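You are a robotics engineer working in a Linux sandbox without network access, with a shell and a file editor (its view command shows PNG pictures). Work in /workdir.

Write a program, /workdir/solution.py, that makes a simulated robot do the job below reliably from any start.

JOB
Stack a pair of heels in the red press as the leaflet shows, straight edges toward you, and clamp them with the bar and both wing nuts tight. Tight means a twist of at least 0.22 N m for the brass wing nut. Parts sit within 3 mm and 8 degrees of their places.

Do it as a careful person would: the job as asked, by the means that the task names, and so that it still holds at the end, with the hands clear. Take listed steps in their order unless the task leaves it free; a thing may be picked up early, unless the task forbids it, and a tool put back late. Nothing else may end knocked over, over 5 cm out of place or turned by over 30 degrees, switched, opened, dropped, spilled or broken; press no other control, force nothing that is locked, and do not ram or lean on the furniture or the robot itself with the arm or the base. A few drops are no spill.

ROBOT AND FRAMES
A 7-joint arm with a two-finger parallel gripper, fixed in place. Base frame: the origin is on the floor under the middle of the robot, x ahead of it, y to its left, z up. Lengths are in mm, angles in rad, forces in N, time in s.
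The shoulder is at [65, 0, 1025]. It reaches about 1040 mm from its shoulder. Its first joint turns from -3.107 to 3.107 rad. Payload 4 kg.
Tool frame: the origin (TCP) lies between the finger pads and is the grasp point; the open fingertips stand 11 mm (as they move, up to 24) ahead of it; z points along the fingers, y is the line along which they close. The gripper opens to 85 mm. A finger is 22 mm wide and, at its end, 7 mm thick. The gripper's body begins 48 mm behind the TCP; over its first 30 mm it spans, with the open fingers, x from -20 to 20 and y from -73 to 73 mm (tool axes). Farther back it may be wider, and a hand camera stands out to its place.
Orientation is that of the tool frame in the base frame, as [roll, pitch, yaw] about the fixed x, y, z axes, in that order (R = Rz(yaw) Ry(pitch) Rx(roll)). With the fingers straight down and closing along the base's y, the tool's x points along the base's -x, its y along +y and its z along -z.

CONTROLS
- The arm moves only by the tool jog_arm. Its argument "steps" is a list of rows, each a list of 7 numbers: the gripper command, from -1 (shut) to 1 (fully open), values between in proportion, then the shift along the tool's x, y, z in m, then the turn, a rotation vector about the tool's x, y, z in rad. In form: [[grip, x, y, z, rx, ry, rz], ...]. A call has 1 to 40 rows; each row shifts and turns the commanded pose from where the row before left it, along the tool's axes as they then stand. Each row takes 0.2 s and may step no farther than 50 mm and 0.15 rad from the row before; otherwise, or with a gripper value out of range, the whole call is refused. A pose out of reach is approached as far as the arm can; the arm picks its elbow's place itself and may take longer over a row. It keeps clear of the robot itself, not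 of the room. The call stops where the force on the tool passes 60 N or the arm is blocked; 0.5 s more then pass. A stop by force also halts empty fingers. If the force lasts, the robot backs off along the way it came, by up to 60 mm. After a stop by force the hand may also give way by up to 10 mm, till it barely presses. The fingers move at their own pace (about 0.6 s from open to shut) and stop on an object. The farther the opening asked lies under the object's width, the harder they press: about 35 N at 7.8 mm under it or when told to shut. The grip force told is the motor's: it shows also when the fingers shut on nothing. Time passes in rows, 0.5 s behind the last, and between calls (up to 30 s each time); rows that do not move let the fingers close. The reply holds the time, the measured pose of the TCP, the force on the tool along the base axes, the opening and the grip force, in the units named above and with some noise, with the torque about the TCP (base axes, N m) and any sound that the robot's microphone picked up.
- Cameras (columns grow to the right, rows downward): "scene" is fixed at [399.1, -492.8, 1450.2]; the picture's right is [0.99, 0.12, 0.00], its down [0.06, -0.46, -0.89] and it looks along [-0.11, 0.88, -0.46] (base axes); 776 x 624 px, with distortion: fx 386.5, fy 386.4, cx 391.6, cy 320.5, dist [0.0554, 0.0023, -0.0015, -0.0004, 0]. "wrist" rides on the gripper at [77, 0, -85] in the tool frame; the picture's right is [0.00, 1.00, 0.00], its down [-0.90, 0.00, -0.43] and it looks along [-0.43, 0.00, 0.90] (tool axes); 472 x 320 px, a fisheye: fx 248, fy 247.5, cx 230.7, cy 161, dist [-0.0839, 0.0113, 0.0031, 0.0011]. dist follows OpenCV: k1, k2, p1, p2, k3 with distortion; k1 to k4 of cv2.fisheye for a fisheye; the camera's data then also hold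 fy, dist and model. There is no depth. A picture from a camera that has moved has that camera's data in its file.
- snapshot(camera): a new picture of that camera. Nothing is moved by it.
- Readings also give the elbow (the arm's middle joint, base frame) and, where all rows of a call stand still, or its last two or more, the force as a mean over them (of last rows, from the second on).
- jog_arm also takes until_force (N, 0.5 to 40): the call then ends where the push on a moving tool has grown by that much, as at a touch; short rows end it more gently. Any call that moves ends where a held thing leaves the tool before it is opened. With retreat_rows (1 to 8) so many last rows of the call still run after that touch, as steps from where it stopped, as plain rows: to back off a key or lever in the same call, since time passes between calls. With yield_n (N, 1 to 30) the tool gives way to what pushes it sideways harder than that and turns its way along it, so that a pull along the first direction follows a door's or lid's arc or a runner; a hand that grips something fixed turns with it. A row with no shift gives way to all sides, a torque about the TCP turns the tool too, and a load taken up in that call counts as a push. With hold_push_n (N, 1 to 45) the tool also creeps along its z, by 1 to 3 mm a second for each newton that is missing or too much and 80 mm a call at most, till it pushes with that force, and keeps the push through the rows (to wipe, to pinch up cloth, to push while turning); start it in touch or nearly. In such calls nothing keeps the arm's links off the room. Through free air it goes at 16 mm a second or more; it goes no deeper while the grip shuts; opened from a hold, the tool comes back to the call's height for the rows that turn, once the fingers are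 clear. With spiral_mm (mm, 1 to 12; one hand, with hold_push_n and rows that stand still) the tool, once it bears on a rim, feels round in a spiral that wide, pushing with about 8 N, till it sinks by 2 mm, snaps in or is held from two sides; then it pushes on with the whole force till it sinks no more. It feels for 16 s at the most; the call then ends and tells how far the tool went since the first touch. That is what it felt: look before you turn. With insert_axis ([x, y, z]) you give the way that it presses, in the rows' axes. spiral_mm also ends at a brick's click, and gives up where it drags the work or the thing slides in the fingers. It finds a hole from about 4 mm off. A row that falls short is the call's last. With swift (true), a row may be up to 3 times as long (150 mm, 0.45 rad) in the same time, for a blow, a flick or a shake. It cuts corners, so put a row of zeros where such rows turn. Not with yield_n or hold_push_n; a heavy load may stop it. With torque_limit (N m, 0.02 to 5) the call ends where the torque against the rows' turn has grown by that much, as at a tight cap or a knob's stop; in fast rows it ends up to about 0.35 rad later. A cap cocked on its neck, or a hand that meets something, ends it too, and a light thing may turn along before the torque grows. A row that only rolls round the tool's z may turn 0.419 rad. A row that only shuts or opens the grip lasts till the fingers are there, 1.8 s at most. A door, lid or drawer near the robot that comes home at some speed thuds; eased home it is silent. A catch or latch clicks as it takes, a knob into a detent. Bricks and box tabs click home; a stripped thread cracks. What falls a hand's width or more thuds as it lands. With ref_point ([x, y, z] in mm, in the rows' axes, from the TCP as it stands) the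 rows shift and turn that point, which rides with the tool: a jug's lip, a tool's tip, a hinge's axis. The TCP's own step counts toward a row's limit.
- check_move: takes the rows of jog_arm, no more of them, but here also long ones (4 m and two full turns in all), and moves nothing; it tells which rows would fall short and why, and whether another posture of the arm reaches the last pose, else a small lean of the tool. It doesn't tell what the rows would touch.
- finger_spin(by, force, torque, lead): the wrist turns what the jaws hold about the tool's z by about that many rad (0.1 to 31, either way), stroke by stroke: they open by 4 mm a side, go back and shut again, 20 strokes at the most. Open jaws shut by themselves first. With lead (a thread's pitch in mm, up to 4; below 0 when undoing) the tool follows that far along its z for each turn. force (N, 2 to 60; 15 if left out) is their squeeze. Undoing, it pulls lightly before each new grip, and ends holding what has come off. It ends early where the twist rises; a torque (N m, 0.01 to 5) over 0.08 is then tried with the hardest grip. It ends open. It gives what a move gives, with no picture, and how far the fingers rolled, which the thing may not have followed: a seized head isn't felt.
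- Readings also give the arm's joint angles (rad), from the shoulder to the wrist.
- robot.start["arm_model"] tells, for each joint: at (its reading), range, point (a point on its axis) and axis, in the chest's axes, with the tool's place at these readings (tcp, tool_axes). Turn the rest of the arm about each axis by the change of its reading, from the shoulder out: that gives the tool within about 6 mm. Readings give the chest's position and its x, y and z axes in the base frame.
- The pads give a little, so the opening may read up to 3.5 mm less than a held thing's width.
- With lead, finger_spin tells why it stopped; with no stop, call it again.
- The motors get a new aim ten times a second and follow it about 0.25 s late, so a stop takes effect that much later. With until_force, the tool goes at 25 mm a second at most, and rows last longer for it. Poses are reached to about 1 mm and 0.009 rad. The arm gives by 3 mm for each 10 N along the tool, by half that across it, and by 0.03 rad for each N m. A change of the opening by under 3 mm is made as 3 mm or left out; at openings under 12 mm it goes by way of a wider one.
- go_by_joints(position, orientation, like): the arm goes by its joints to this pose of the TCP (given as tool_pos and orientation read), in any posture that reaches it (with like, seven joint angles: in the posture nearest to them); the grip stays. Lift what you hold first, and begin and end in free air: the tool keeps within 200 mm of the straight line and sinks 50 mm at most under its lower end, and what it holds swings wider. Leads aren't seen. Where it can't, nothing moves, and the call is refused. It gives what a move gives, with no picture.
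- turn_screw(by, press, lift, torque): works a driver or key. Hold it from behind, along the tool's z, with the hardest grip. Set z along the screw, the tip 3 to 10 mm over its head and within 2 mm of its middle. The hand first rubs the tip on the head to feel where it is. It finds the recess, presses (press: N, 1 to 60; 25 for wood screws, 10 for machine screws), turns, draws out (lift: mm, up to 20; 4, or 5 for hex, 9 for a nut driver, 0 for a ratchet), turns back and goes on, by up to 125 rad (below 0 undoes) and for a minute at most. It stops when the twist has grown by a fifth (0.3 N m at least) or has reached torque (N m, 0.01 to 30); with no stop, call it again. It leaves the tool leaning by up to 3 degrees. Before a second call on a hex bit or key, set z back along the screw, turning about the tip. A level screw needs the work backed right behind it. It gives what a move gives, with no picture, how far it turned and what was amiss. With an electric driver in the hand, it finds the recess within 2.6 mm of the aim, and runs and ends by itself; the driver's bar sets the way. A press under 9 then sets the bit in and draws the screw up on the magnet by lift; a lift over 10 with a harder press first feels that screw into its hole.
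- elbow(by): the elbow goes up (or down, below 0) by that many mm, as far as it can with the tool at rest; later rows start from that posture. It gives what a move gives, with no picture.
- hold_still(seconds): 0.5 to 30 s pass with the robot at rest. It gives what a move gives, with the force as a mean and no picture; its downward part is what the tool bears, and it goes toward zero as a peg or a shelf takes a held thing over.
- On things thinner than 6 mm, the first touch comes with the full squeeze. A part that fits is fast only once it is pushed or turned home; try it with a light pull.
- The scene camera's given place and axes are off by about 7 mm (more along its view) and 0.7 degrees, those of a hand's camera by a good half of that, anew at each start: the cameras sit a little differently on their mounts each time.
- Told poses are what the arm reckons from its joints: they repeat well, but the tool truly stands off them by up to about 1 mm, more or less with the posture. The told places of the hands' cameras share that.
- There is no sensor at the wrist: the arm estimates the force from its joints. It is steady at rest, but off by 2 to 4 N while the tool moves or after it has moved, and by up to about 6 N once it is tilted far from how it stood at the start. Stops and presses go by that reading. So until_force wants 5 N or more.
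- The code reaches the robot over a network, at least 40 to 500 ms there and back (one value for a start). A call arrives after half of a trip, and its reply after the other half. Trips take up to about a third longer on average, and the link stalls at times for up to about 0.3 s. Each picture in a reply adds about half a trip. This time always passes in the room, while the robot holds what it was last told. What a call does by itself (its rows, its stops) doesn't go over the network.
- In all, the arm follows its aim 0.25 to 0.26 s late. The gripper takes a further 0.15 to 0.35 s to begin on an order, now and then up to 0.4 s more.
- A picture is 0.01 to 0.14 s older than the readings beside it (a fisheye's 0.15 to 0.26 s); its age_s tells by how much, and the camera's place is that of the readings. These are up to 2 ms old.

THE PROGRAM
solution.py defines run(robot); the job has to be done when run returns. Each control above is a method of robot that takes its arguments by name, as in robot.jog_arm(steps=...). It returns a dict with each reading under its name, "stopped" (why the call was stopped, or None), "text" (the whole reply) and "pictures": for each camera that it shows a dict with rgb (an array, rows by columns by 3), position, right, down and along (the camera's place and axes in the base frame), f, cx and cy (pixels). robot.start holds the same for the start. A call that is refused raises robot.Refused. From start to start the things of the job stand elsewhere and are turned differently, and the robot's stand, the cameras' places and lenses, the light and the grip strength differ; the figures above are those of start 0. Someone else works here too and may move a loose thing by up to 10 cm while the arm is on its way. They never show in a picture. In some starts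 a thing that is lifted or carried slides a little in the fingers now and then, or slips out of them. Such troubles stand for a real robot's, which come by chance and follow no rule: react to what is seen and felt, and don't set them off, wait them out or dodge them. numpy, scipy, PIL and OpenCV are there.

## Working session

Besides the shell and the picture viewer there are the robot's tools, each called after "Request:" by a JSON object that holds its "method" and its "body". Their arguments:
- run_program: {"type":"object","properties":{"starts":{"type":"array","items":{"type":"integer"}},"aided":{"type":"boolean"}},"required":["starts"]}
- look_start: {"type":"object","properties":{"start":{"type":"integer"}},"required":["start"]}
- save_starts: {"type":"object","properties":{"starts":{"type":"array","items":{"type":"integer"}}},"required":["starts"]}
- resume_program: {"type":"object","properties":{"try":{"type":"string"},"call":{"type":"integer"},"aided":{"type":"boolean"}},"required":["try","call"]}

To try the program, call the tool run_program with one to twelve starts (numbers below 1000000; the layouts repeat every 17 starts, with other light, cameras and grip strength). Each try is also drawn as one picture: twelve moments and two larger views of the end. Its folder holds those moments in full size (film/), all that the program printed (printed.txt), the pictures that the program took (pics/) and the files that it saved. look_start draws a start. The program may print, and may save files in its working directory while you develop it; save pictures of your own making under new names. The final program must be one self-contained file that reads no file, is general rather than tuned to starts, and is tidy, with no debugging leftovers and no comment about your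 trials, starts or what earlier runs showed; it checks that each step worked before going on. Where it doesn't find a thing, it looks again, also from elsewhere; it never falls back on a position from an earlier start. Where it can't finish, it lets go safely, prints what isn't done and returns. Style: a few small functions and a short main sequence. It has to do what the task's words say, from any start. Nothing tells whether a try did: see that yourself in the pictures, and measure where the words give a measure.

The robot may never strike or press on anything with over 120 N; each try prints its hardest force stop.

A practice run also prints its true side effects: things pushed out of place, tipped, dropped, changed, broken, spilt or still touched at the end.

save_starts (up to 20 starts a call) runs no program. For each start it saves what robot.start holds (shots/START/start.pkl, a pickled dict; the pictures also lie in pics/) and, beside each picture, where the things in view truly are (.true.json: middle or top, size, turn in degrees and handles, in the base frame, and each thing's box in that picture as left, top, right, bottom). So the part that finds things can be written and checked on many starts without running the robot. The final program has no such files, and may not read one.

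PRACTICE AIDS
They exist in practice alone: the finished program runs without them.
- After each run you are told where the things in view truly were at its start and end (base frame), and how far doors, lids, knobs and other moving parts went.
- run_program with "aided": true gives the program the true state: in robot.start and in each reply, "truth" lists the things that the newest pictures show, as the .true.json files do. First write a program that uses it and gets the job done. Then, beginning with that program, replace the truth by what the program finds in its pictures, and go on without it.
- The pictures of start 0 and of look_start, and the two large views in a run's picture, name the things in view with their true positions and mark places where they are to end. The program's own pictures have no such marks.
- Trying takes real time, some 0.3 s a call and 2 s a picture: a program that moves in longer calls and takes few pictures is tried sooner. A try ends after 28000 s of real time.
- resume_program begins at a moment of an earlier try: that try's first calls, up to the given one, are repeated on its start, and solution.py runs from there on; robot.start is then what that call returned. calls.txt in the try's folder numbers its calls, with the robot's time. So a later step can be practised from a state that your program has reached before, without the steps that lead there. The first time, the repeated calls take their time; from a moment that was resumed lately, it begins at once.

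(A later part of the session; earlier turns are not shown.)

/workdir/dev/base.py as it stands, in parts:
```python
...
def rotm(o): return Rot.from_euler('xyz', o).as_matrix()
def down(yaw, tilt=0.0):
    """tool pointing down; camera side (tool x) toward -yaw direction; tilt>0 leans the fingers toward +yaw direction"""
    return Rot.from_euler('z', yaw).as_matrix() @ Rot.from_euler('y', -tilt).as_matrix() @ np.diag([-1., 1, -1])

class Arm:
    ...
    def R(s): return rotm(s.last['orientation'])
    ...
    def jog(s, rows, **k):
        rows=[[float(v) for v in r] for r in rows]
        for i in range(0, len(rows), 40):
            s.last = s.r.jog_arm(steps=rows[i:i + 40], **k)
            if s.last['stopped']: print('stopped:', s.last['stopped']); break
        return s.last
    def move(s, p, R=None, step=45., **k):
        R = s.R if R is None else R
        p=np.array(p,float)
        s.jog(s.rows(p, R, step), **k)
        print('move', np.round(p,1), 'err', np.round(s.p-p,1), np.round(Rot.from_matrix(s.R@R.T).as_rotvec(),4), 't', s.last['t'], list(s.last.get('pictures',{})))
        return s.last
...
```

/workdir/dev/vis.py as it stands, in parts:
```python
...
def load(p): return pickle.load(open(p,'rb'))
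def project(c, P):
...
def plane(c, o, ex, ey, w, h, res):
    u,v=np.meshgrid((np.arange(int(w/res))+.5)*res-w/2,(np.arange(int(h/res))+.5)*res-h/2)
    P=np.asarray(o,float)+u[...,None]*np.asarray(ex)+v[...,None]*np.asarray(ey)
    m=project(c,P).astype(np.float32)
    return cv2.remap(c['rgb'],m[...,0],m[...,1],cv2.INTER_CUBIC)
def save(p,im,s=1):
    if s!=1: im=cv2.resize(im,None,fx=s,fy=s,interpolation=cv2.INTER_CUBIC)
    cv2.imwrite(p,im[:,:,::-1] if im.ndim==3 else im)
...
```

View /tmp/a.png

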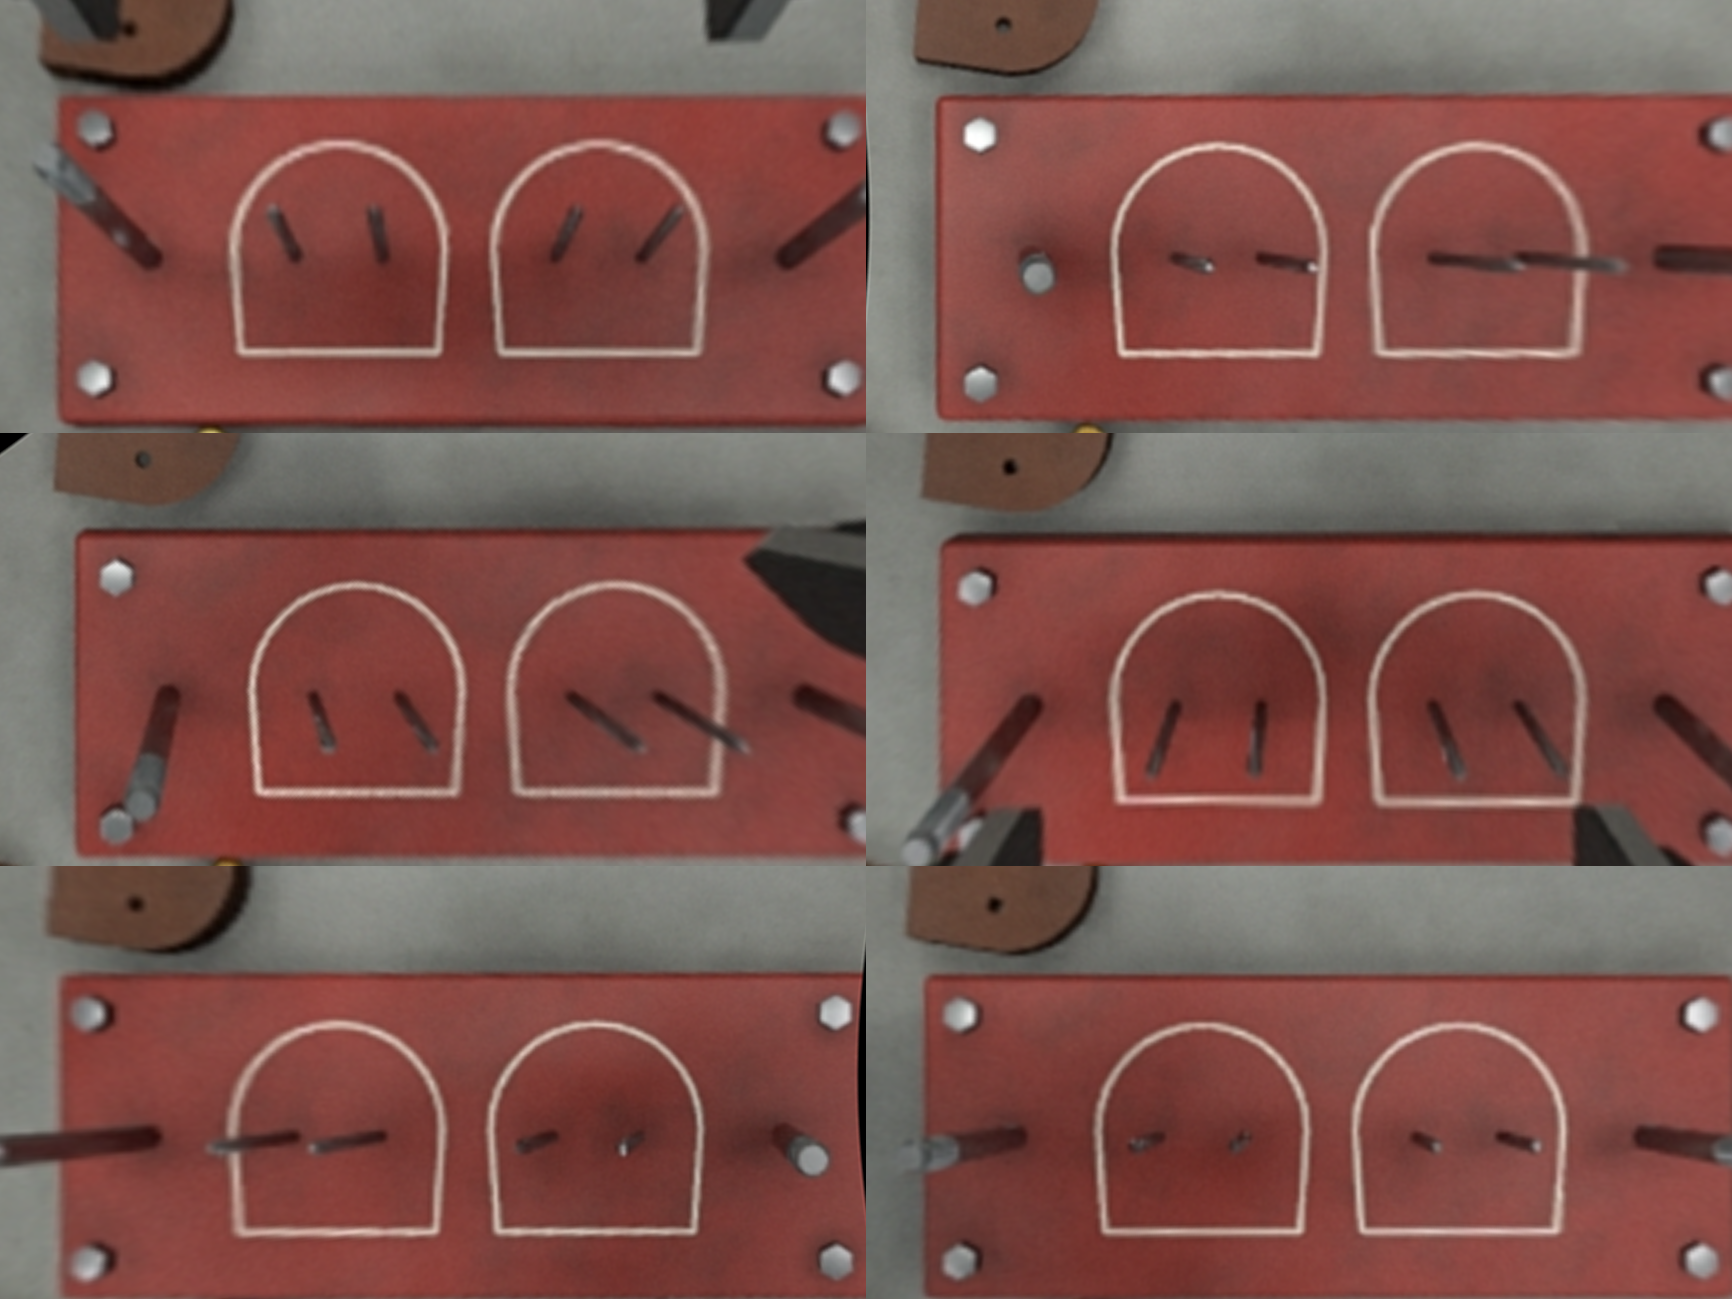

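View /tmp/b.png

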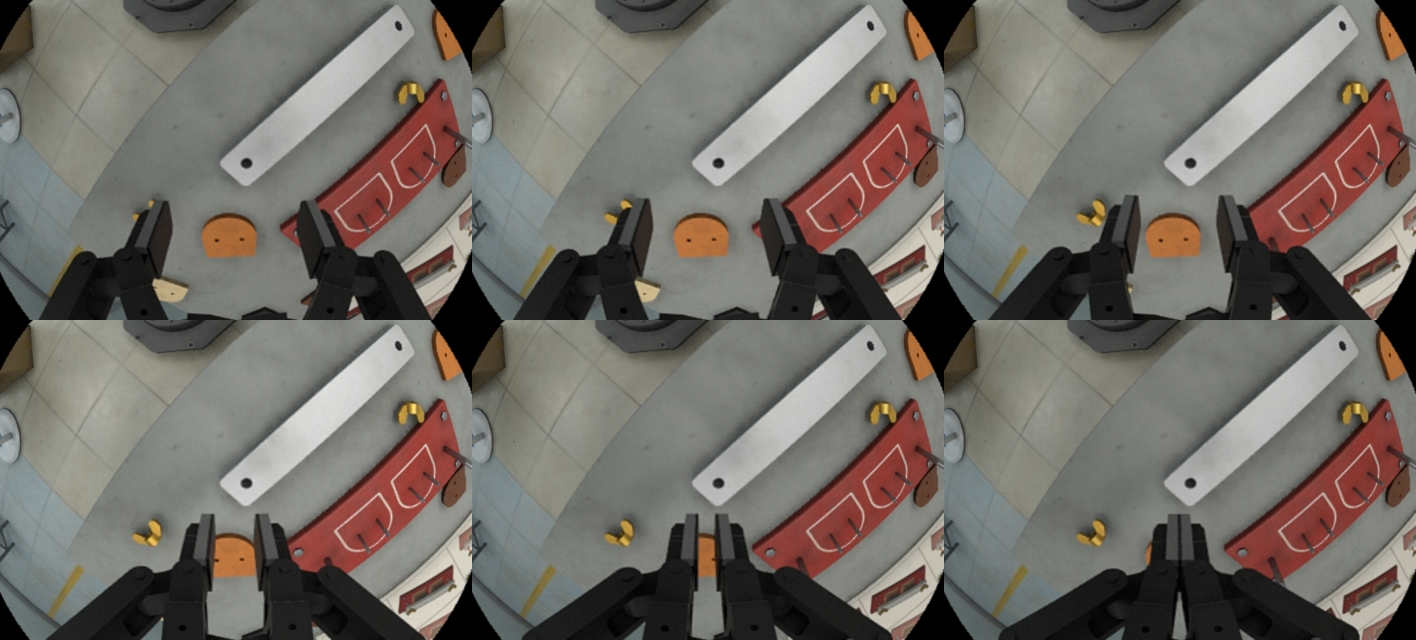

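```bash
cd /workdir/dev; python3 -c "
from vis import *
from base import rotm
np.set_printoptions(precision=2,suppress=True)
for s in range(17):
    d=load(f'../shots/{s}/start.pkl'); c=d['pictures']['wrist']; R=rotm(d['orientation'])
    print(s,R.T@(c['position']-d['tool_pos']), np.array(d['tool_pos'])-d['arm_model']['tcp']-np.array(d['chest position']), c['f'],c['fy'],c['cx'],c['cy'],np.round(c['dist'],4).tolist())
D='../runs/004_start14/'
for n in [f'v{i}' for i in range(14)]+[f's{i}' for i in range(4)]+[f'n{i}' for i in range(9)]+[f'g{i}' for i in range(6)]:
    c=load(D+n+'.pkl')
    print(n,c['R'].T@(c['position']-c['tool_pos']), c['position']-c['tool_pos']-c['R']@[76.7,0,-85], c['age_s'])
"
```

```text
0 [ 76.5   -0.94 -83.8 ] [ 0.   0.  -0.1] 248.0 247.5 230.7 161.0 [-0.0839, 0.0113, 0.0031, 0.0011]
1 [ 75.63   0.39 -83.45] [0.1 0.3 0.2] 248.0 247.5 230.7 161.0 [-0.0839, 0.0113, 0.0031, 0.0011]
2 [ 75.7    0.07 -83.9 ] [ 0.  -0.3 -0.1] 248.0 247.5 230.7 161.0 [-0.0839, 0.0113, 0.0031, 0.0011]
3 [ 76.4   -0.11 -84.2 ] [ 0.   0.2 -0.1] 248.0 247.5 230.7 161.0 [-0.0839, 0.0113, 0.0031, 0.0011]
4 [ 77.5   -0.34 -84.  ] [-0.2 -0.1 -0.2] 248.0 247.5 230.7 161.0 [-0.0839, 0.0113, 0.0031, 0.0011]
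5 [ 75.5    0.09 -83.7 ] [ 0.  -0.2  0.1] 248.0 247.5 230.7 161.0 [-0.0839, 0.0113, 0.0031, 0.0011]
6 [ 77.3    0.81 -83.7 ] [0.  0.1 0.1] 248.0 247.5 230.7 161.0 [-0.0839, 0.0113, 0.0031, 0.0011]
7 [ 76.77  -1.21 -83.85] [-0.3  0.1  0.1] 248.0 247.5 230.7 161.0 [-0.0839, 0.0113, 0.0031, 0.0011]
8 [ 76.3   -0.62 -83.5 ] [-0.1 -0.1  0. ] 248.0 247.5 230.7 161.0 [-0.0839, 0.0113, 0.0031, 0.0011]
9 [ 75.9    0.02 -83.7 ] [-0.1  0.3  0.1] 248.0 247.5 230.7 161.0 [-0.0839, 0.0113, 0.0031, 0.0011]
10 [ 76.3    0.41 -83.8 ] [0.2 0.1 0.2] 248.0 247.5 230.7 161.0 [-0.0839, 0.0113, 0.0031, 0.0011]
11 [ 75.6    0.02 -83.9 ] [-0.2  0.1 -0.2] 248.0 247.5 230.7 161.0 [-0.0839, 0.0113, 0.0031, 0.0011]
12 [ 75.7    0.61 -83.4 ] [-0.  -0.1  0.2] 248.0 247.5 230.7 161.0 [-0.0839, 0.0113, 0.0031, 0.0011]
13 [ 76.03   0.7  -84.05] [ 0.2 -0.4 -0.1] 248.0 247.5 230.7 161.0 [-0.0839, 0.0113, 0.0031, 0.0011]
14 [ 76.6    0.73 -83.6 ] [0.1 0.2 0.1] 248.0 247.5 230.7 161.0 [-0.0839, 0.0113, 0.0031, 0.0011]
15 [ 76.5    1.19 -83.4 ] [-0.2  0.   0. ] 248.0 247.5 230.7 161.0 [-0.0839, 0.0113, 0.0031, 0.0011]
16 [ 76.    -0.92 -83.9 ] [-0.1  0.1 -0.3] 248.0 247.5 230.7 161.0 [-0.0839, 0.0113, 0.0031, 0.0011]
v0 [ 76.14   0.12 -84.  ] [ 0.3   0.48 -1.01] 0.174
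v1 [ 75.8    0.48 -84.16] [-0.01  0.67 -1.14] 0.164
v2 [ 76.7    0.86 -83.5 ] [-0.    0.86 -1.5 ] 0.166
v3 [ 77.38   0.6  -83.85] [-0.06  0.91 -1.15] 0.172
v4 [ 76.     1.04 -84.03] [ 0.9   0.57 -1.17] 0.158
v5 [ 77.7    0.24 -84.  ] [ 0.24  1.   -1.  ] 0.17
v6 [ 77.3   -0.75 -83.38] [-0.12  0.95 -1.61] 0.179
v7 [ 77.    -0.53 -83.65] [ 0.23  0.96 -1.11] 0.172
v8 [ 77.2   -1.25 -83.81] [ 0.5   1.25 -1.2 ] 0.168
v9 [ 76.16  -0.97 -83.8 ] [ 0.3   1.08 -1.2 ] 0.177
v10 [ 75.65  -1.01 -83.83] [ 0.4   1.04 -1.51] 0.164
v11 [ 76.99  -0.47 -83.79] [ 0.28  0.47 -1.22] 0.159
v12 [ 77.7    0.31 -83.8 ] [ 0.31  1.   -1.2 ] 0.176
v13 [ 76.4    0.86 -83.8 ] [ 0.3   0.87 -1.2 ] 0.17
s0 [ 76.28   0.67 -83.76] [ 0.48  1.15 -0.78] 0.181
s1 [ 76.86   0.88 -83.65] [ 0.03  1.08 -1.2 ] 0.179
s2 [ 76.79   0.76 -83.23] [ 0.34  1.16 -1.5 ] 0.176
s3 [ 76.41   0.72 -83.7 ] [ 0.4   1.16 -0.9 ] 0.164
n0 [ 76.8    0.42 -84.  ] [-0.1   0.42 -1.  ] 0.159
n1 [ 76.17   1.03 -83.96] [ 0.04  1.02 -1.17] 0.166
n2 [ 77.42   0.82 -83.89] [ 0.19  1.09 -1.1 ] 0.171
n3 [ 78.11   0.18 -83.66] [ 0.42  1.35 -1.35] 0.18
n4 [ 77.7   -0.16 -83.99] [ 0.68  0.75 -1.01] 0.186
n5 [ 76.48  -0.59 -83.71] [ 0.32  0.55 -1.29] 0.179
n6 [ 77.4   -0.25 -83.7 ] [ 0.38  0.63 -1.3 ] 0.163
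n7 [ 76.67   1.31 -83.71] [ 0.04  1.31 -1.29] 0.183
n8 [ 77.2    0.84 -83.92] [-0.    0.85 -1.18] 0.19
g0 [ 76.33   0.88 -84.06] [ 0.37  0.88 -0.95] 0.187
g1 [ 76.43   0.88 -84.06] [ 0.27  0.88 -0.95] 0.175
g2 [ 76.43   0.88 -84.06] [ 0.27  0.88 -0.95] 0.162
g3 [ 76.43   0.88 -84.06] [ 0.27  0.88 -0.95] 0.159
g4 [ 76.33   0.88 -84.06] [ 0.37  0.88 -0.95] 0.189
g5 [ 76.43   0.88 -84.06] [ 0.27  0.88 -0.95] 0.173
```

```bash
cd /workdir/dev; cat > ba.py <<'E'
from vis import *
from scipy.optimize import least_squares
from scipy.spatial.transform import Rotation as Rot
from scipy.ndimage import map_coordinates
np.set_printoptions(precision=3,suppress=True,linewidth=150)
def rays(c,uv):
    x=(uv[...,0]-c['cx'])/c['f']; y=(uv[...,1]-c['cy'])/c['fy']; r=np.hypot(x,y)+1e-12; k=c['dist']; th=r.copy()
    for _ in range(8):
        t2=th*th; th=r/(1+t2*(k[0]+t2*(k[1]+t2*(k[2]+t2*k[3]))))
    s=np.sin(th)/r
    return np.stack([x*s,y*s,np.cos(th)],-1)
def corr(c,h):
    A=np.stack([c['right'],c['down'],c['along']],1)
    u,_,vt=np.linalg.svd(A);A=u@vt
    d=dict(c); d['position']=c['position']+A@h[:3]; B=A@Rot.from_rotvec(h[3:6]).as_matrix()
    d['right'],d['down'],d['along']=B.T; d['A']=B
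    return d
def outline(s):
    a,b,c,a2,y0,sp=s
    t=np.linspace(0,np.pi,31); u=np.linspace(0.08,.92,10)[:,None]
    P=[np.c_[a*np.cos(t),y0+b*np.sin(t)]]; N=[np.c_[b*np.cos(t),a*np.sin(t)]]
    for p,q in [((-a,y0),(-a2,-c)),((-a2,-c),(a2,-c)),((a2,-c),(a,y0))]:
        p,q=np.array(p),np.array(q); P.append(p+u*(q-p)); N.append(np.tile([(q-p)[1],-(q-p)[0]],(len(u),1)))
    P=np.vstack(P);N=np.vstack(N);N/=np.linalg.norm(N,axis=1)[:,None]
    return np.vstack([P-[sp,0],P+[sp,0]]),np.vstack([N,N])
def frame(q):
    return q[:3],Rot.from_euler('z',q[3]).as_matrix()
def ridge(c,q,s,w):
    P,N=outline(s); o,R=frame(q); t=np.arange(-w-2,w+2.01,0.2)
    Q=P[:,None]+t[None,:,None]*N[:,None]
    W=o+Q@R[:,:2].T; uv=project(c,W)
    g=c['rgb'][...,1].astype(float)
    pr=map_coordinates(g,[uv[...,1],uv[...,0]],order=3)
    from scipy.ndimage import gaussian_filter1d
    sm=gaussian_filter1d(pr,3,axis=1)
    sc=sm[:,10:-10]-np.maximum(sm[:,:-20],sm[:,20:])
    i=np.clip(sc.argmax(1),1,sc.shape[1]-2); n=np.arange(len(i))
    j=i+10
    for _ in range(3):
        j=np.clip(j+(sm[n,j+1]>sm[n,j])-1*(sm[n,j-1]>sm[n,j]),2,len(t)-3)
    d=np.clip(.5*(sm[n,j-1]-sm[n,j+1])/(sm[n,j-1]-2*sm[n,j]+sm[n,j+1]-1e-9),-1,1)
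    off=t[j]+.2*d
    ok=sc.max(1)>15
    return np.where(ok)[0],rays(c,project(c,o+(P+off[:,None]*N)@R[:,:2].T))[ok]
def resid(c,q,s,idx,ry):
    P,N=outline(s);o,R=frame(q); d=ry@c['A'].T; W=c['position']+d*((o[2]-c['position'][2])/d[:,2])[:,None]
    return ((((W-o)@R)[:,:2]-P[idx])*N[idx]).sum(1)
if __name__=='__main__':
    D='../runs/004_start14/'
    names=[f'v{i}' for i in range(14)]+[f's{i}' for i in range(4)]
    cs=[load(D+n+'.pkl') for n in names]
    x=np.r_[np.zeros(6),433,372,752,-np.pi/4,32,33,28,30,1,39]
    x[6:8]=np.array([435,390])+10*np.array([1,-1])/2**.5-13*np.array([1,1])/2**.5
    for w in (9,6,3,1.5,1,1):
        ms=[ridge(corr(c,x[:6]),x[6:10],x[10:],w) for c in cs]
        def F(x): return np.r_[np.concatenate([resid(corr(c,x[:6]),x[6:10],x[10:],*m) for c,m in zip(cs,ms)]),(x[12]-28)*10,(x[10:]-[32,33,28,30,1,39])*(3 if w>2 else 0)]
        r=least_squares(F,x,loss='soft_l1',f_scale=.2,x_scale='jac'); x=r.x
        print(w,x,np.std(r.fun),np.median(abs(r.fun)))
    for n,c,m in zip(names,cs,ms):
        def G(d):
            q=x[6:10]+d; return resid(corr(c,x[:6]),q,x[10:],*m)
        r=least_squares(G,np.zeros(4),loss='soft_l1',f_scale=.2); print(n,len(m[0]),r.x,np.median(abs(r.fun)))
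    np.save('x14.npy',x)
E
python3 ba.py
```

```text
9 [ -2.477  -2.875  -1.255  -0.001   0.002  -0.004 433.286 370.605 751.069  -0.781  31.616  32.25   28.006  29.593   2.09   38.962] 0.7932920968831253 0.2548301201597778
6 [ -2.573  -2.956  -1.237  -0.002   0.002  -0.004 433.291 370.584 751.018  -0.781  31.662  32.139  28.006  29.6     2.386  38.97 ] 0.4591170365826504 0.24897001741117586
3 [ -2.564  -2.952  -1.231  -0.001   0.002  -0.004 433.292 370.585 751.021  -0.782  31.665  32.14   28.006  29.599   2.38   38.969] 0.45522428333960724 0.24955435304739865
1.5 [ -2.573  -2.964  -1.182  -0.002   0.002  -0.004 433.297 370.578 750.992  -0.781  31.634  31.849  28.     29.613   2.641  38.964] 0.43506188296761084 0.24510261837504316
1 [ -2.657  -3.001  -1.036  -0.002   0.003  -0.005 433.326 370.571 750.904  -0.781  31.631  31.82   28.     29.603   2.646  38.958] 0.4133412549880034 0.2333302114064274
1 [ -2.703  -3.017  -0.955  -0.002   0.003  -0.005 433.341 370.568 750.856  -0.78   31.627  31.807  28.     29.597   2.646  38.953] 0.4029696652636088 0.23046127463492944
v0 122 [-0.138 -0.623  0.664 -0.001] 0.06850674317304839
v1 122 [-0.084 -0.538 -0.004 -0.   ] 0.053183500096162926
v2 121 [-0.173 -0.158 -0.492  0.001] 0.033331122482333365
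v3 119 [-0.357 -0.105  0.042  0.001] 0.06380660710725403
v4 122 [ 0.77  -0.854  0.012 -0.002] 0.06051876625470662
v5 120 [0.36  0.121 0.339 0.001] 0.05025808968440303
v6 122 [-0.287 -0.291 -0.135 -0.001] 0.10073155547531738
v7 122 [ 0.555  0.242  0.319 -0.001] 0.07513820373904387
v8 120 [ 0.003  0.454 -0.064  0.002] 0.04283277661813353
v9 121 [ 0.092  0.141 -0.036  0.002] 0.05317218240351375
v10 122 [-0.271  0.069 -0.306  0.   ] 0.05046300913658654
v11 122 [ 0.01  -0.068  0.005 -0.002] 0.054514525570860964
v12 121 [ 0.049  0.282  0.142 -0.001] 0.06030987927905299
v13 121 [ 0.095 -0.189  0.264 -0.002] 0.05720981212844304
s0 117 [-0.235 -0.085  0.008  0.005] 0.06804722388075837
s1 117 [-0.337  0.393 -0.037  0.005] 0.0649652456786129
s2 114 [ 0.572  0.733 -0.148  0.003] 0.054542401703686294
s3 84 [0.733 1.26  0.202 0.001] 0.07022556482790335
```

```bash
cd /workdir/dev; cat > g1.py <<'E'
from ba import *
x=np.load('x14.npy'); D='../runs/004_start14/'
names=[f'v{i}' for i in range(14)]+[f's{i}' for i in range(4)]
cs=[corr(load(D+n+'.pkl'),x[:6]) for n in names]
qs=[x[6:10].copy() for c in cs]; s=x[10:].copy()
for it in range(3):
    ms=[ridge(c,q,s,1.5) for c,q in zip(cs,qs)]
    def F(v):
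        ss=v[:6].copy(); ss[5]=39; ss[2]=28
        return np.concatenate([resid(c,v[6+4*i:10+4*i],ss,*m) for i,(c,m) in enumerate(zip(cs,ms))])
    r=least_squares(F,np.r_[s,np.concatenate(qs)],loss='soft_l1',f_scale=.1,x_scale='jac')
    s=r.x[:6];s[5]=39;s[2]=28;qs=list(r.x[6:].reshape(-1,4)); print(s,np.median(abs(r.fun)))
pickle.dump((cs,qs,s),open('views14.pkl','wb'))
def ticks(im,w,h,res,step=10,c=(0,0)):
    im=im.copy()
    for u in np.arange(-300,300,step):
        p=int(round((u-c[0]+w/2)/res-.5)); cv2.line(im,(p,0),(p,8),(255,255,0)); 
        if u%20==0: cv2.putText(im,str(u),(p-8,20),0,.35,(255,255,0))
        p=int(round((c[1]-u+h/2)/res-.5)); cv2.line(im,(0,p),(8,p),(255,255,0)); cv2.putText(im,str(u),(10,p+4),0,.35,(255,255,0))
    return im
top=[];side=[]
for c,q in zip(cs,qs):
    o,R=frame(q); top.append(plane(c,o,R[:,0],-R[:,1],270,110,.15)); side.append(plane(c,o+[0,0,35]+R[:,1]*0,R[:,0],[0,0,-1],270,80,.15))
T=np.median(top[:14],0).astype(np.uint8)
S=np.mean([side[i] for i in (15,16)],0).astype(np.uint8)
save('/tmp/a.png',np.vstack([ticks(T,270,110,.15),ticks(side[15],270,80,.15,c=(0,35)),ticks(side[17],270,80,.15,c=(0,35))]))
E
python3 g1.py
```

```text
[31.655 31.945 28.    29.649  2.589 39.   ] 0.05637778142628207
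[31.659 31.94  28.    29.651  2.601 39.   ] 0.057833804761475996
[31.659 31.941 28.    29.651  2.6   39.   ] 0.057622642658477975
```

View /tmp/a.png

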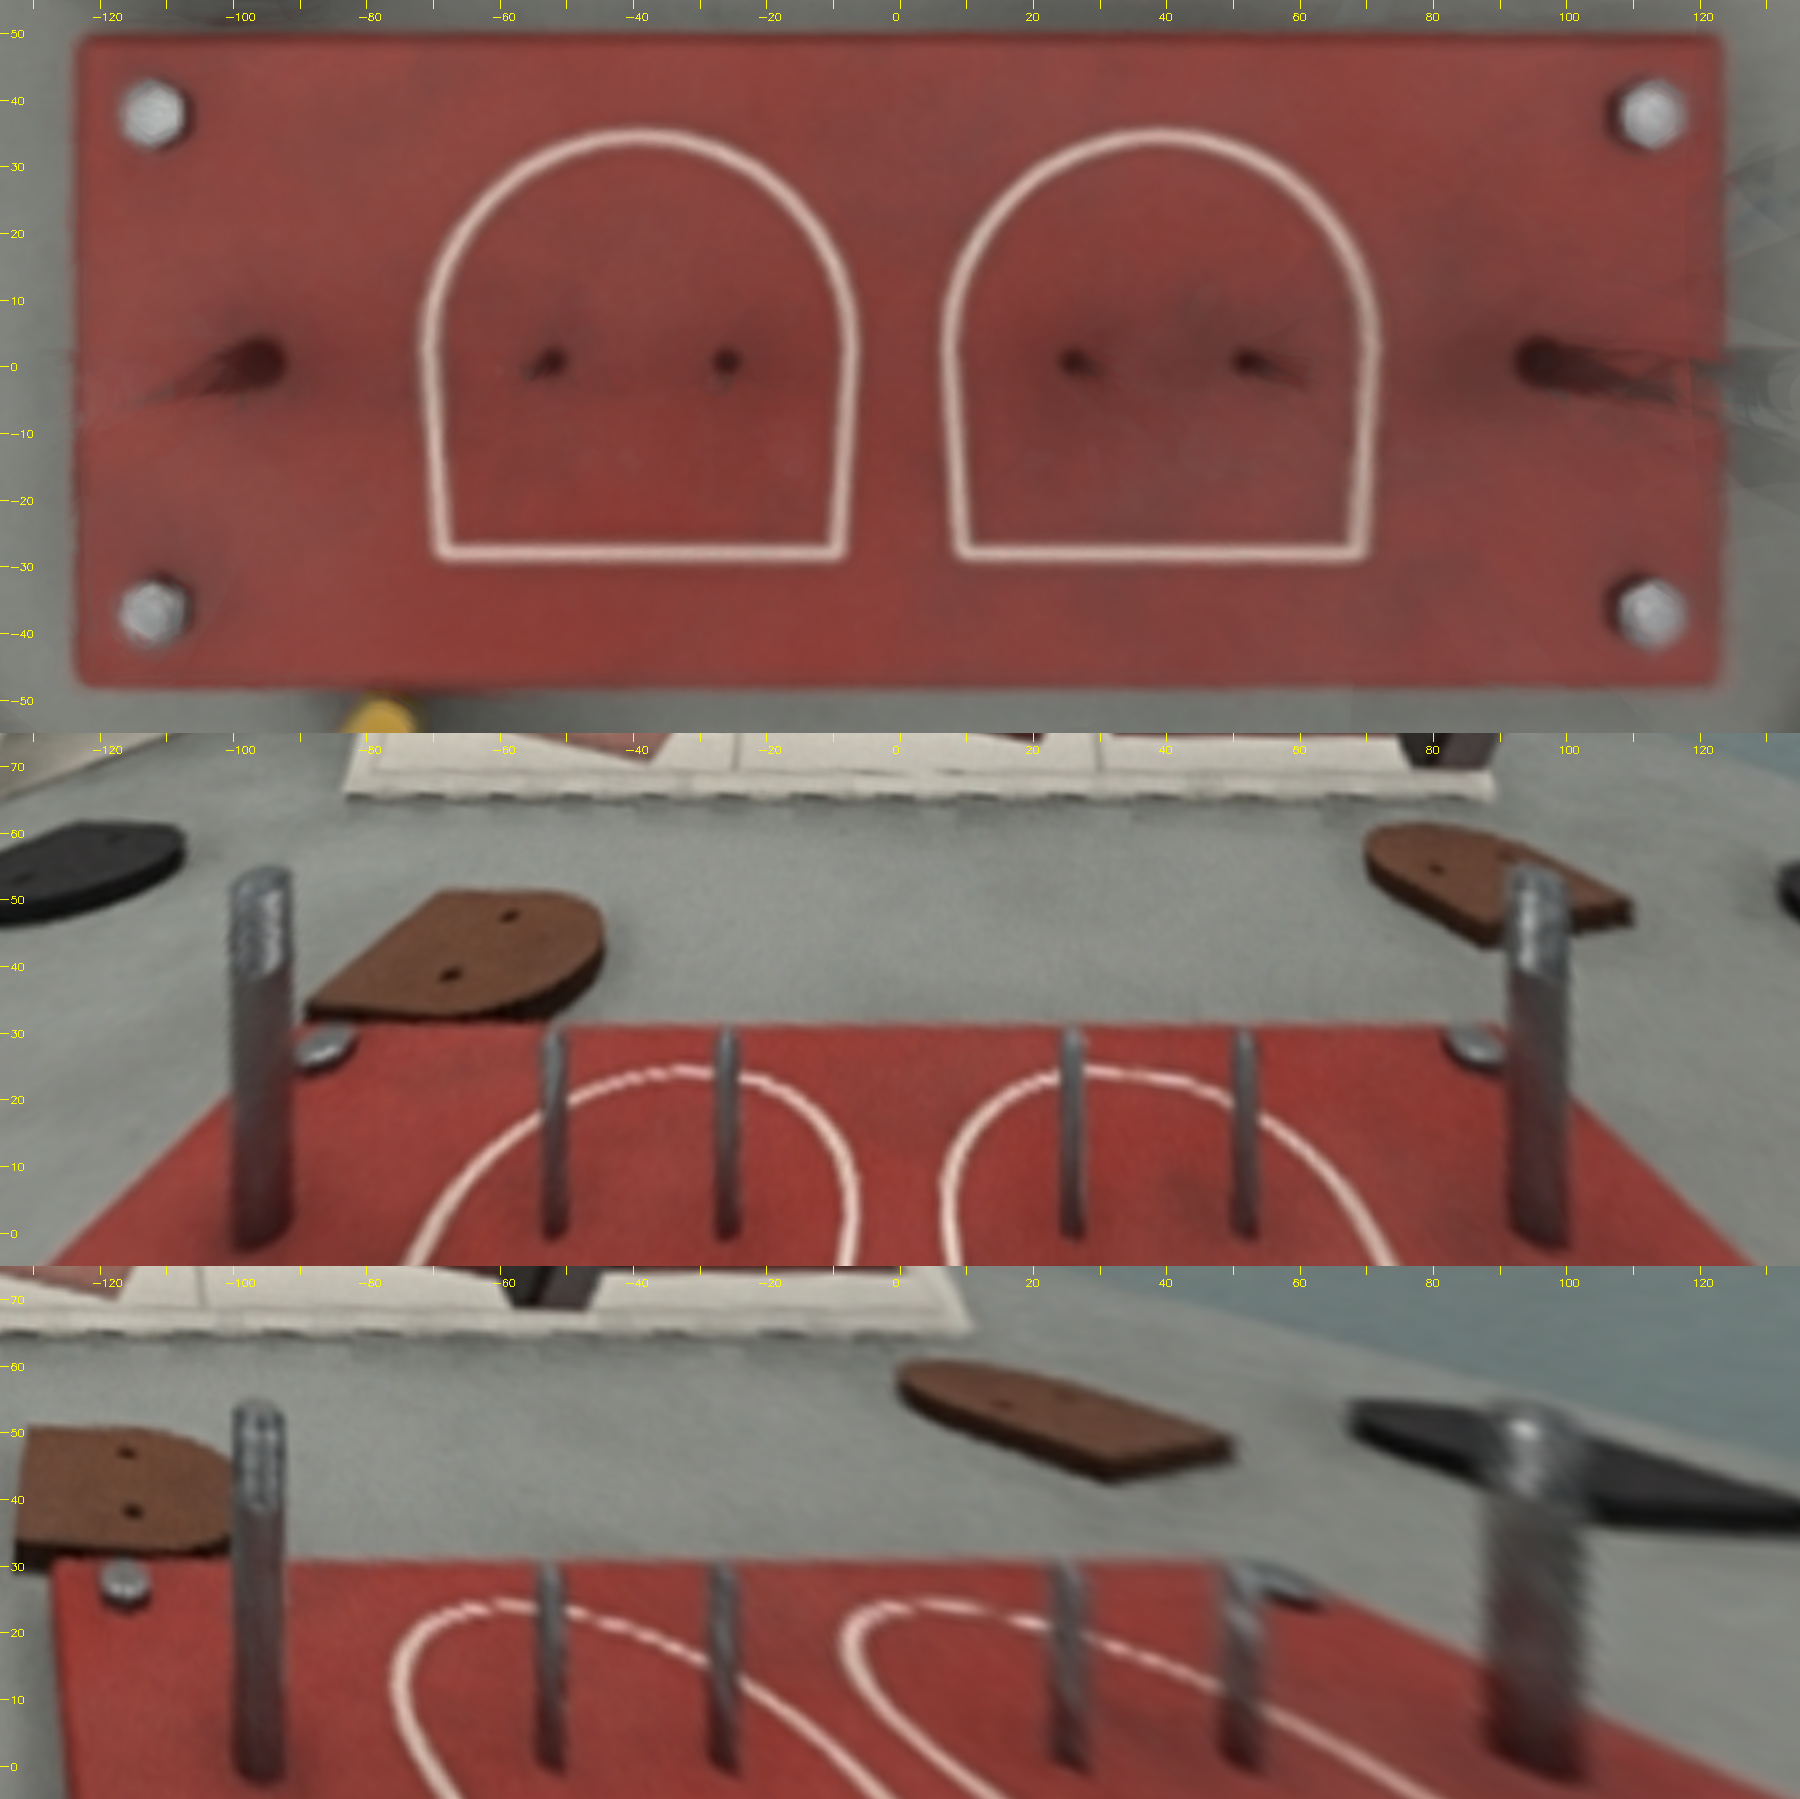

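```bash
cd /workdir; cat > dev/e3.py <<'E'

def run(robot):
    a = Arm(robot)
    np.set_printoptions(precision=2,suppress=True,linewidth=150)
    def rep(n,r): print(n,r['t'],r['tool_pos'],r['orientation'],'F',r['wrist_force'],r['torque'],'gap',r['finger_gap'],r['finger_force'],r['stopped'])
    R=down(np.radians(-45))
    a.move([130,520,850],R)
    a.move([130,520,775],R)
    for g in (1,0.65,0.4,0.2,-0.1,-0.5,-1):
        a.grip=g; a.jog([[g,0,0,0,0,0,0]])
        a.move([130,520,768 if g<0.5 else 760],R)
        rep('pre',robot.hold_still(seconds=0.5))
        r=a.jog([[g,0,0,0.001,0,0,0]]*14,until_force=6); rep(f'touch {g}',r)
        if g==1: print(r['text'])
        a.last=robot.hold_still(seconds=0.5); rep('hold',a.last)
        if g in(1,-1):
            for i in range(4): rep('push',a.jog([[g,0,0,0.001,0,0,0],[g,0,0,0,0,0,0],[g,0,0,0,0,0,0]]))
        a.move([130,520,775],R)
    a.grip=1
    a.move([130,520,800],R)
    out=[]
    for i in range(25):
        r=a.jog([[1,0.00037,0.00011,-0.0003,0,0,0.002]]); out.append(r['tool_pos']+r['orientation'])
    print(np.array2string(np.array(out),precision=3))
    T=[t for t in robot.start['truth'] if 'cream' in t['name']][0]; print(T)
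E
cat dev/base.py dev/e3.py > solution.py
```

```text
(no output)
```

Request:
{"method": "run_program", "body": {"starts": [14], "aided": true}}

```text
start 14: the program ran to its end; ended at 92 s after 78 calls; force stops 0; side effects: none; picture: runs/005_start14/film.png
truly, at the start (base frame, mm): cream heel lift middle [212.0, 603.0, 744.0], turned 86.0 degrees; cream heel lift middle [613.0, 102.0, 744.0], turned -116.0 degrees; orange heel lift middle [498.0, 195.0, 744.0], turned 94.0 degrees; orange heel lift middle [250.0, 437.0, 744.0], turned 121.0 degrees; brown heel lift middle [421.0, 502.0, 744.0], turned -140.0 degrees; brown heel lift middle [644.0, 341.0, 744.0], turned -31.0 degrees; black top piece middle [697.0, 250.0, 744.0], turned -49.0 degrees; black top piece middle [351.0, 638.0, 744.0], turned -143.0 degrees; press bar middle [341.0, 278.0, 746.0], turned -45.0 degrees; brass wing nut middle [335.0, 370.0, 748.0], turned 101.0 degrees; brass wing nut middle [469.0, 115.0, 748.0], turned -51.0 degrees; heel leaflet middle [639.0, 565.0, 873.0], turned -45.0 degrees
truly, at the end (base frame, mm): cream heel lift middle [212.0, 603.0, 744.0], turned 86.0 degrees; cream heel lift middle [613.0, 102.0, 744.0], turned -116.0 degrees; orange heel lift middle [498.0, 195.0, 744.0], turned 94.0 degrees; orange heel lift middle [250.0, 437.0, 744.0], turned 121.0 degrees; brown heel lift middle [421.0, 502.0, 744.0], turned -140.0 degrees; brown heel lift middle [644.0, 341.0, 744.0], turned -31.0 degrees; black top piece middle [697.0, 250.0, 744.0], turned -49.0 degrees; black top piece middle [351.0, 638.0, 744.0], turned -143.0 degrees; brass wing nut middle [335.0, 370.0, 748.0], turned 101.0 degrees; red lasting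 pin middle [32.0, 665.0, 764.0], turned -45.0 degrees; red lasting pin middle [56.0, 690.0, 764.0], turned -45.0 degrees; pin block middle [48.0, 727.0, 750.0], turned -45.0 degrees; steel shank middle [80.0, 759.0, 762.0], turned -45.0 degrees; lasting leaflet middle [245.0, 945.0, 873.0], turned -45.0 degrees
9: the force on the tool changed by as much as was asked; the commanded pose now lies on the row's line, as far along as the tool got
touch -1 62.5 [130.1, 519.8, 764.2] [-3.141, 0.0, 2.358] F [-2.0, 0.6, 3.2] [-0.2, -0.33, 0.09] gap 0.0 28.0 stopped in row 9: the force on the tool changed by as much as was asked; the commanded pose now lies on the row's line, as far along as the tool got
hold 63.6 [130.1, 519.9, 764.2] [-3.141, 0.0, 2.358] F [-2.0, 0.8, 2.8] [-0.19, -0.31, 0.08] gap 0.0 26.7 None
push 64.9 [130.1, 519.9, 764.2] [-3.141, 0.0, 2.358] F [-2.1, 0.2, 5.3] [-0.23, -0.32, 0.09] gap 0.0 26.4 None
push 66.1 [130.1, 519.9, 764.2] [-3.141, 0.0, 2.358] F [-2.1, -0.4, 7.0] [-0.22, -0.32, 0.09] gap 0.0 26.9 None
push 67.3 [130.1, 519.9, 764.2] [-3.141, 0.0, 2.358] F [-2.2, -1.1, 8.9] [-0.24, -0.32, 0.08] gap 0.0 27.0 None
push 68.6 [130.1, 519.9, 764.2] [-3.141, 0.0, 2.358] F [-2.4, -1.6, 10.9] [-0.27, -0.35, 0.08] gap 0.0 27.0 None
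move [130. 520. 775.] err [-0.1 -0.4 -4.3] [-0.  0.  0.] t 69.4 []
move [130. 520. 800.] err [0.2 0.4 0.9] [ 0. -0.  0.] t 70.7 []
[[130.2   520.3   800.7     3.141   0.      2.36 ]
 [130.1   521.3   800.5    -3.142   0.      2.349]
 [129.3   521.2   800.4    -3.142   0.      2.351]
 [129.9   521.4   800.5    -3.142   0.      2.351]
 [128.8   521.3   801.6     3.14    0.      2.351]
 [128.7   522.3   801.6    -3.142   0.      2.342]
 [128.8   522.4   801.7    -3.142   0.      2.342]
 [128.8   522.4   801.7     3.14    0.      2.342]
 [128.9   523.5   802.6     3.14    0.      2.342]
 [127.9   523.4   802.6    -3.142   0.      2.342]
 [127.9   523.9   802.6    -3.142   0.002   2.334]
 [127.8   523.9   803.1     3.14    0.      2.334]
 [128.    525.    802.9    -3.142   0.      2.334]
 [127.    524.8   803.9     3.14    0.      2.334]
 [127.    525.3   803.7    -3.141   0.002   2.323]
 [127.    525.5   804.2     3.14    0.      2.325]
 [127.1   526.4   805.      3.14    0.      2.325]
 [127.2   526.    804.7    -3.142   0.      2.325]
 [126.1   526.8   804.6     3.14    0.      2.325]
 [126.2   527.    805.6     3.14    0.      2.316]
 [126.    527.8   805.6     3.142   0.002   2.316]
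 [126.1   527.7   805.9     3.14    0.      2.316]
 [125.9   528.7   806.8     3.142   0.      2.316]
 [124.8   528.6   806.8    -3.142   0.      2.308]
 [124.9   528.6   807.      3.14    0.      2.308]]
{'name': 'cream heel lift', 'centre': [212.0, 603.0, 744.0], 'size': [60.0, 59.0, 8.0], 'yaw': 86.0, 'tilt': 0, 'foot_top_z': [740.0, 748.0]}
```

```bash
cd /workdir; cat runs/005_start14/printed.txt | grep -v ^move
```

```text
pre 7.9 [130.7, 519.9, 760.4] [-3.141, 0.002, 2.349] F [-2.0, -1.5, 0.4] [0.15, -0.37, 0.13] gap 85.3 0.1 None
stopped: stopped in row 13: the force on the tool changed by as much as was asked; the commanded pose now lies on the row's line, as far along as the tool got
touch 1 11.2 [131.0, 520.2, 751.2] [-3.141, 0.002, 2.349] F [-1.0, -1.3, 1.9] [0.0, -0.12, 0.14] gap 85.3 0.4 stopped in row 13: the force on the tool changed by as much as was asked; the commanded pose now lies on the row's line, as far along as the tool got
t: 11.2
tool_pos: [131.0, 520.2, 751.2]
orientation: [-3.141, 0.002, 2.349]
wrist_force: [-1.0, -1.3, 1.9]
torque: [0.0, -0.12, 0.14]
finger_gap: 85.3
finger_force: 0.4
joint angles: [1.475, 0.862, 0.07, 1.567, -0.08, 0.716, 0.981]
elbow: [95.9, 318.0, 1297.9]
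joints allow a turn about the tool's z of: [3.142, -2.967]
chest position: [0.0, -0.1, 1024.8]
chest axes: [[1.0, 0.0, 0.0], [0.0, 1.0, 0.0], [0.0, 0.0, 1.0]]
stopped in row 13: the force on the tool changed by as much as was asked; the commanded pose now lies on the row's line, as far along as the tool got
hold 12.3 [131.0, 520.3, 751.2] [-3.141, 0.002, 2.349] F [-0.9, -1.0, 1.5] [-0.01, -0.12, 0.16] gap 85.3 0.3 None
push 13.5 [131.1, 520.4, 751.1] [-3.141, 0.0, 2.349] F [-0.9, -0.8, 3.6] [-0.02, -0.12, 0.14] gap 85.3 0.2 None
push 14.7 [131.1, 520.5, 751.1] [-3.141, 0.0, 2.349] F [-1.0, -1.8, 5.8] [-0.02, -0.12, 0.16] gap 85.3 0.7 None
push 16.0 [131.1, 520.5, 751.0] [-3.141, 0.0, 2.349] F [-1.1, -2.4, 7.6] [-0.03, -0.11, 0.15] gap 85.7 0.6 None
push 17.2 [131.1, 520.5, 751.0] [-3.141, 0.0, 2.349] F [-1.1, -3.0, 9.5] [-0.04, -0.11, 0.15] gap 85.7 0.6 None
pre 21.2 [129.9, 520.2, 760.4] [-3.142, 0.0, 2.358] F [-1.2, -0.2, 1.0] [-0.04, -0.2, 0.16] gap 69.9 0.0 None
stopped: stopped in row 8: the force on the tool changed by as much as was asked; the commanded pose now lies on the row's line, as far along as the tool got
touch 0.65 23.5 [130.0, 520.2, 756.2] [-3.142, 0.0, 2.358] F [-0.4, 0.2, 1.7] [-0.18, -0.13, 0.1] gap 70.3 0.4 stopped in row 8: the force on the tool changed by as much as was asked; the commanded pose now lies on the row's line, as far along as the tool got
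hold 24.6 [130.0, 520.4, 756.3] [-3.142, 0.0, 2.358] F [-0.3, 0.4, 1.3] [-0.17, -0.11, 0.11] gap 70.3 0.4 None
pre 28.4 [130.1, 520.2, 767.8] [-3.142, 0.0, 2.358] F [-1.7, -0.9, 0.7] [0.12, -0.28, 0.15] gap 60.1 0.0 None
stopped: stopped in row 13: the force on the tool changed by as much as was asked; the commanded pose now lies on the row's line, as far along as the tool got
touch 0.4 31.7 [130.1, 520.6, 758.9] [-3.142, 0.0, 2.358] F [-1.7, -1.2, 1.5] [-0.02, -0.35, 0.02] gap 60.5 0.2 stopped in row 13: the force on the tool changed by as much as was asked; the commanded pose now lies on the row's line, as far along as the tool got
hold 32.8 [130.2, 520.8, 758.9] [-3.142, 0.0, 2.358] F [-1.6, -1.1, 1.6] [-0.04, -0.35, 0.0] gap 60.5 0.0 None
pre 36.8 [130.3, 521.0, 768.7] [-3.142, 0.0, 2.358] F [-1.7, -0.8, 3.1] [-0.07, -0.25, 0.16] gap 51.2 0.1 None
stopped: stopped in row 13: the force on the tool changed by as much as was asked; the commanded pose now lies on the row's line, as far along as the tool got
touch 0.2 40.0 [130.5, 520.6, 760.9] [-3.142, 0.0, 2.358] F [-2.3, -1.8, 3.0] [-0.01, -0.44, 0.04] gap 51.2 0.1 stopped in row 13: the force on the tool changed by as much as was asked; the commanded pose now lies on the row's line, as far along as the tool got
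hold 41.1 [130.5, 520.7, 760.9] [-3.142, 0.0, 2.358] F [-2.3, -1.5, 2.7] [-0.01, -0.45, 0.03] gap 51.2 0.1 None
pre 45.0 [129.8, 520.2, 768.4] [-3.141, 0.0, 2.358] F [-1.2, -2.0, 3.0] [0.26, -0.06, 0.27] gap 38.0 0.0 None
stopped: stopped in row 10: the force on the tool changed by as much as was asked; the commanded pose now lies on the row's line, as far along as the tool got
touch -0.1 47.6 [129.9, 519.5, 762.8] [-3.141, 0.0, 2.358] F [-1.9, -0.9, 2.6] [-0.02, -0.07, 0.2] gap 38.0 0.0 stopped in row 10: the force on the tool changed by as much as was asked; the commanded pose now lies on the row's line, as far along as the tool got
hold 48.7 [129.9, 519.7, 762.8] [-3.141, 0.0, 2.358] F [-2.0, -0.7, 2.6] [-0.05, -0.1, 0.18] gap 38.0 0.0 None
pre 52.7 [130.9, 520.5, 768.7] [-3.141, 0.0, 2.358] F [-1.3, -0.4, 2.3] [-0.08, -0.25, 0.13] gap 21.2 0.0 None
stopped: stopped in row 8: the force on the tool changed by as much as was asked; the commanded pose now lies on the row's line, as far along as the tool got
touch -0.5 55.0 [130.6, 520.1, 764.4] [-3.141, 0.0, 2.358] F [-1.4, 0.3, 3.0] [-0.2, -0.21, 0.15] gap 21.2 0.0 stopped in row 8: the force on the tool changed by as much as was asked; the commanded pose now lies on the row's line, as far along as the tool got
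hold 56.1 [130.7, 520.3, 764.4] [-3.141, 0.0, 2.358] F [-1.4, 0.5, 2.8] [-0.19, -0.21, 0.14] gap 21.2 0.1 None
pre 60.1 [130.3, 520.0, 768.1] [-3.141, 0.0, 2.358] F [-1.3, 1.2, 3.2] [-0.25, -0.09, 0.18] gap 0.0 27.2 None
stopped: stopped in row 9: the force on the tool changed by as much as was asked; the commanded pose now lies on the row's line, as far along as the tool got
touch -1 62.5 [130.1, 519.8, 764.2] [-3.141, 0.0, 2.358] F [-2.0, 0.6, 3.2] [-0.2, -0.33, 0.09] gap 0.0 28.0 stopped in row 9: the force on the tool changed by as much as was asked; the commanded pose now lies on the row's line, as far along as the tool got
hold 63.6 [130.1, 519.9, 764.2] [-3.141, 0.0, 2.358] F [-2.0, 0.8, 2.8] [-0.19, -0.31, 0.08] gap 0.0 26.7 None
push 64.9 [130.1, 519.9, 764.2] [-3.141, 0.0, 2.358] F [-2.1, 0.2, 5.3] [-0.23, -0.32, 0.09] gap 0.0 26.4 None
push 66.1 [130.1, 519.9, 764.2] [-3.141, 0.0, 2.358] F [-2.1, -0.4, 7.0] [-0.22, -0.32, 0.09] gap 0.0 26.9 None
push 67.3 [130.1, 519.9, 764.2] [-3.141, 0.0, 2.358] F [-2.2, -1.1, 8.9] [-0.24, -0.32, 0.08] gap 0.0 27.0 None
push 68.6 [130.1, 519.9, 764.2] [-3.141, 0.0, 2.358] F [-2.4, -1.6, 10.9] [-0.27, -0.35, 0.08] gap 0.0 27.0 None
[[130.2   520.3   800.7     3.141   0.      2.36 ]
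 [130.1   521.3   800.5    -3.142   0.      2.349]
 [129.3   521.2   800.4    -3.142   0.      2.351]
 [129.9   521.4   800.5    -3.142   0.      2.351]
 [128.8   521.3   801.6     3.14    0.      2.351]
 [128.7   522.3   801.6    -3.142   0.      2.342]
 [128.8   522.4   801.7    -3.142   0.      2.342]
 [128.8   522.4   801.7     3.14    0.      2.342]
 [128.9   523.5   802.6     3.14    0.      2.342]
 [127.9   523.4   802.6    -3.142   0.      2.342]
 [127.9   523.9   802.6    -3.142   0.002   2.334]
 [127.8   523.9   803.1     3.14    0.      2.334]
 [128.    525.    802.9    -3.142   0.      2.334]
 [127.    524.8   803.9     3.14    0.      2.334]
 [127.    525.3   803.7    -3.141   0.002   2.323]
 [127.    525.5   804.2     3.14    0.      2.325]
 [127.1   526.4   805.      3.14    0.      2.325]
 [127.2   526.    804.7    -3.142   0.      2.325]
 [126.1   526.8   804.6     3.14    0.      2.325]
 [126.2   527.    805.6     3.14    0.      2.316]
 [126.    527.8   805.6     3.142   0.002   2.316]
 [126.1   527.7   805.9     3.14    0.      2.316]
 [125.9   528.7   806.8     3.142   0.      2.316]
 [124.8   528.6   806.8    -3.142   0.      2.308]
 [124.9   528.6   807.      3.14    0.      2.308]]
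{'name': 'cream heel lift', 'centre': [212.0, 603.0, 744.0], 'size': [60.0, 59.0, 8.0], 'yaw': 86.0, 'tilt': 0, 'foot_top_z': [740.0, 748.0]}
```

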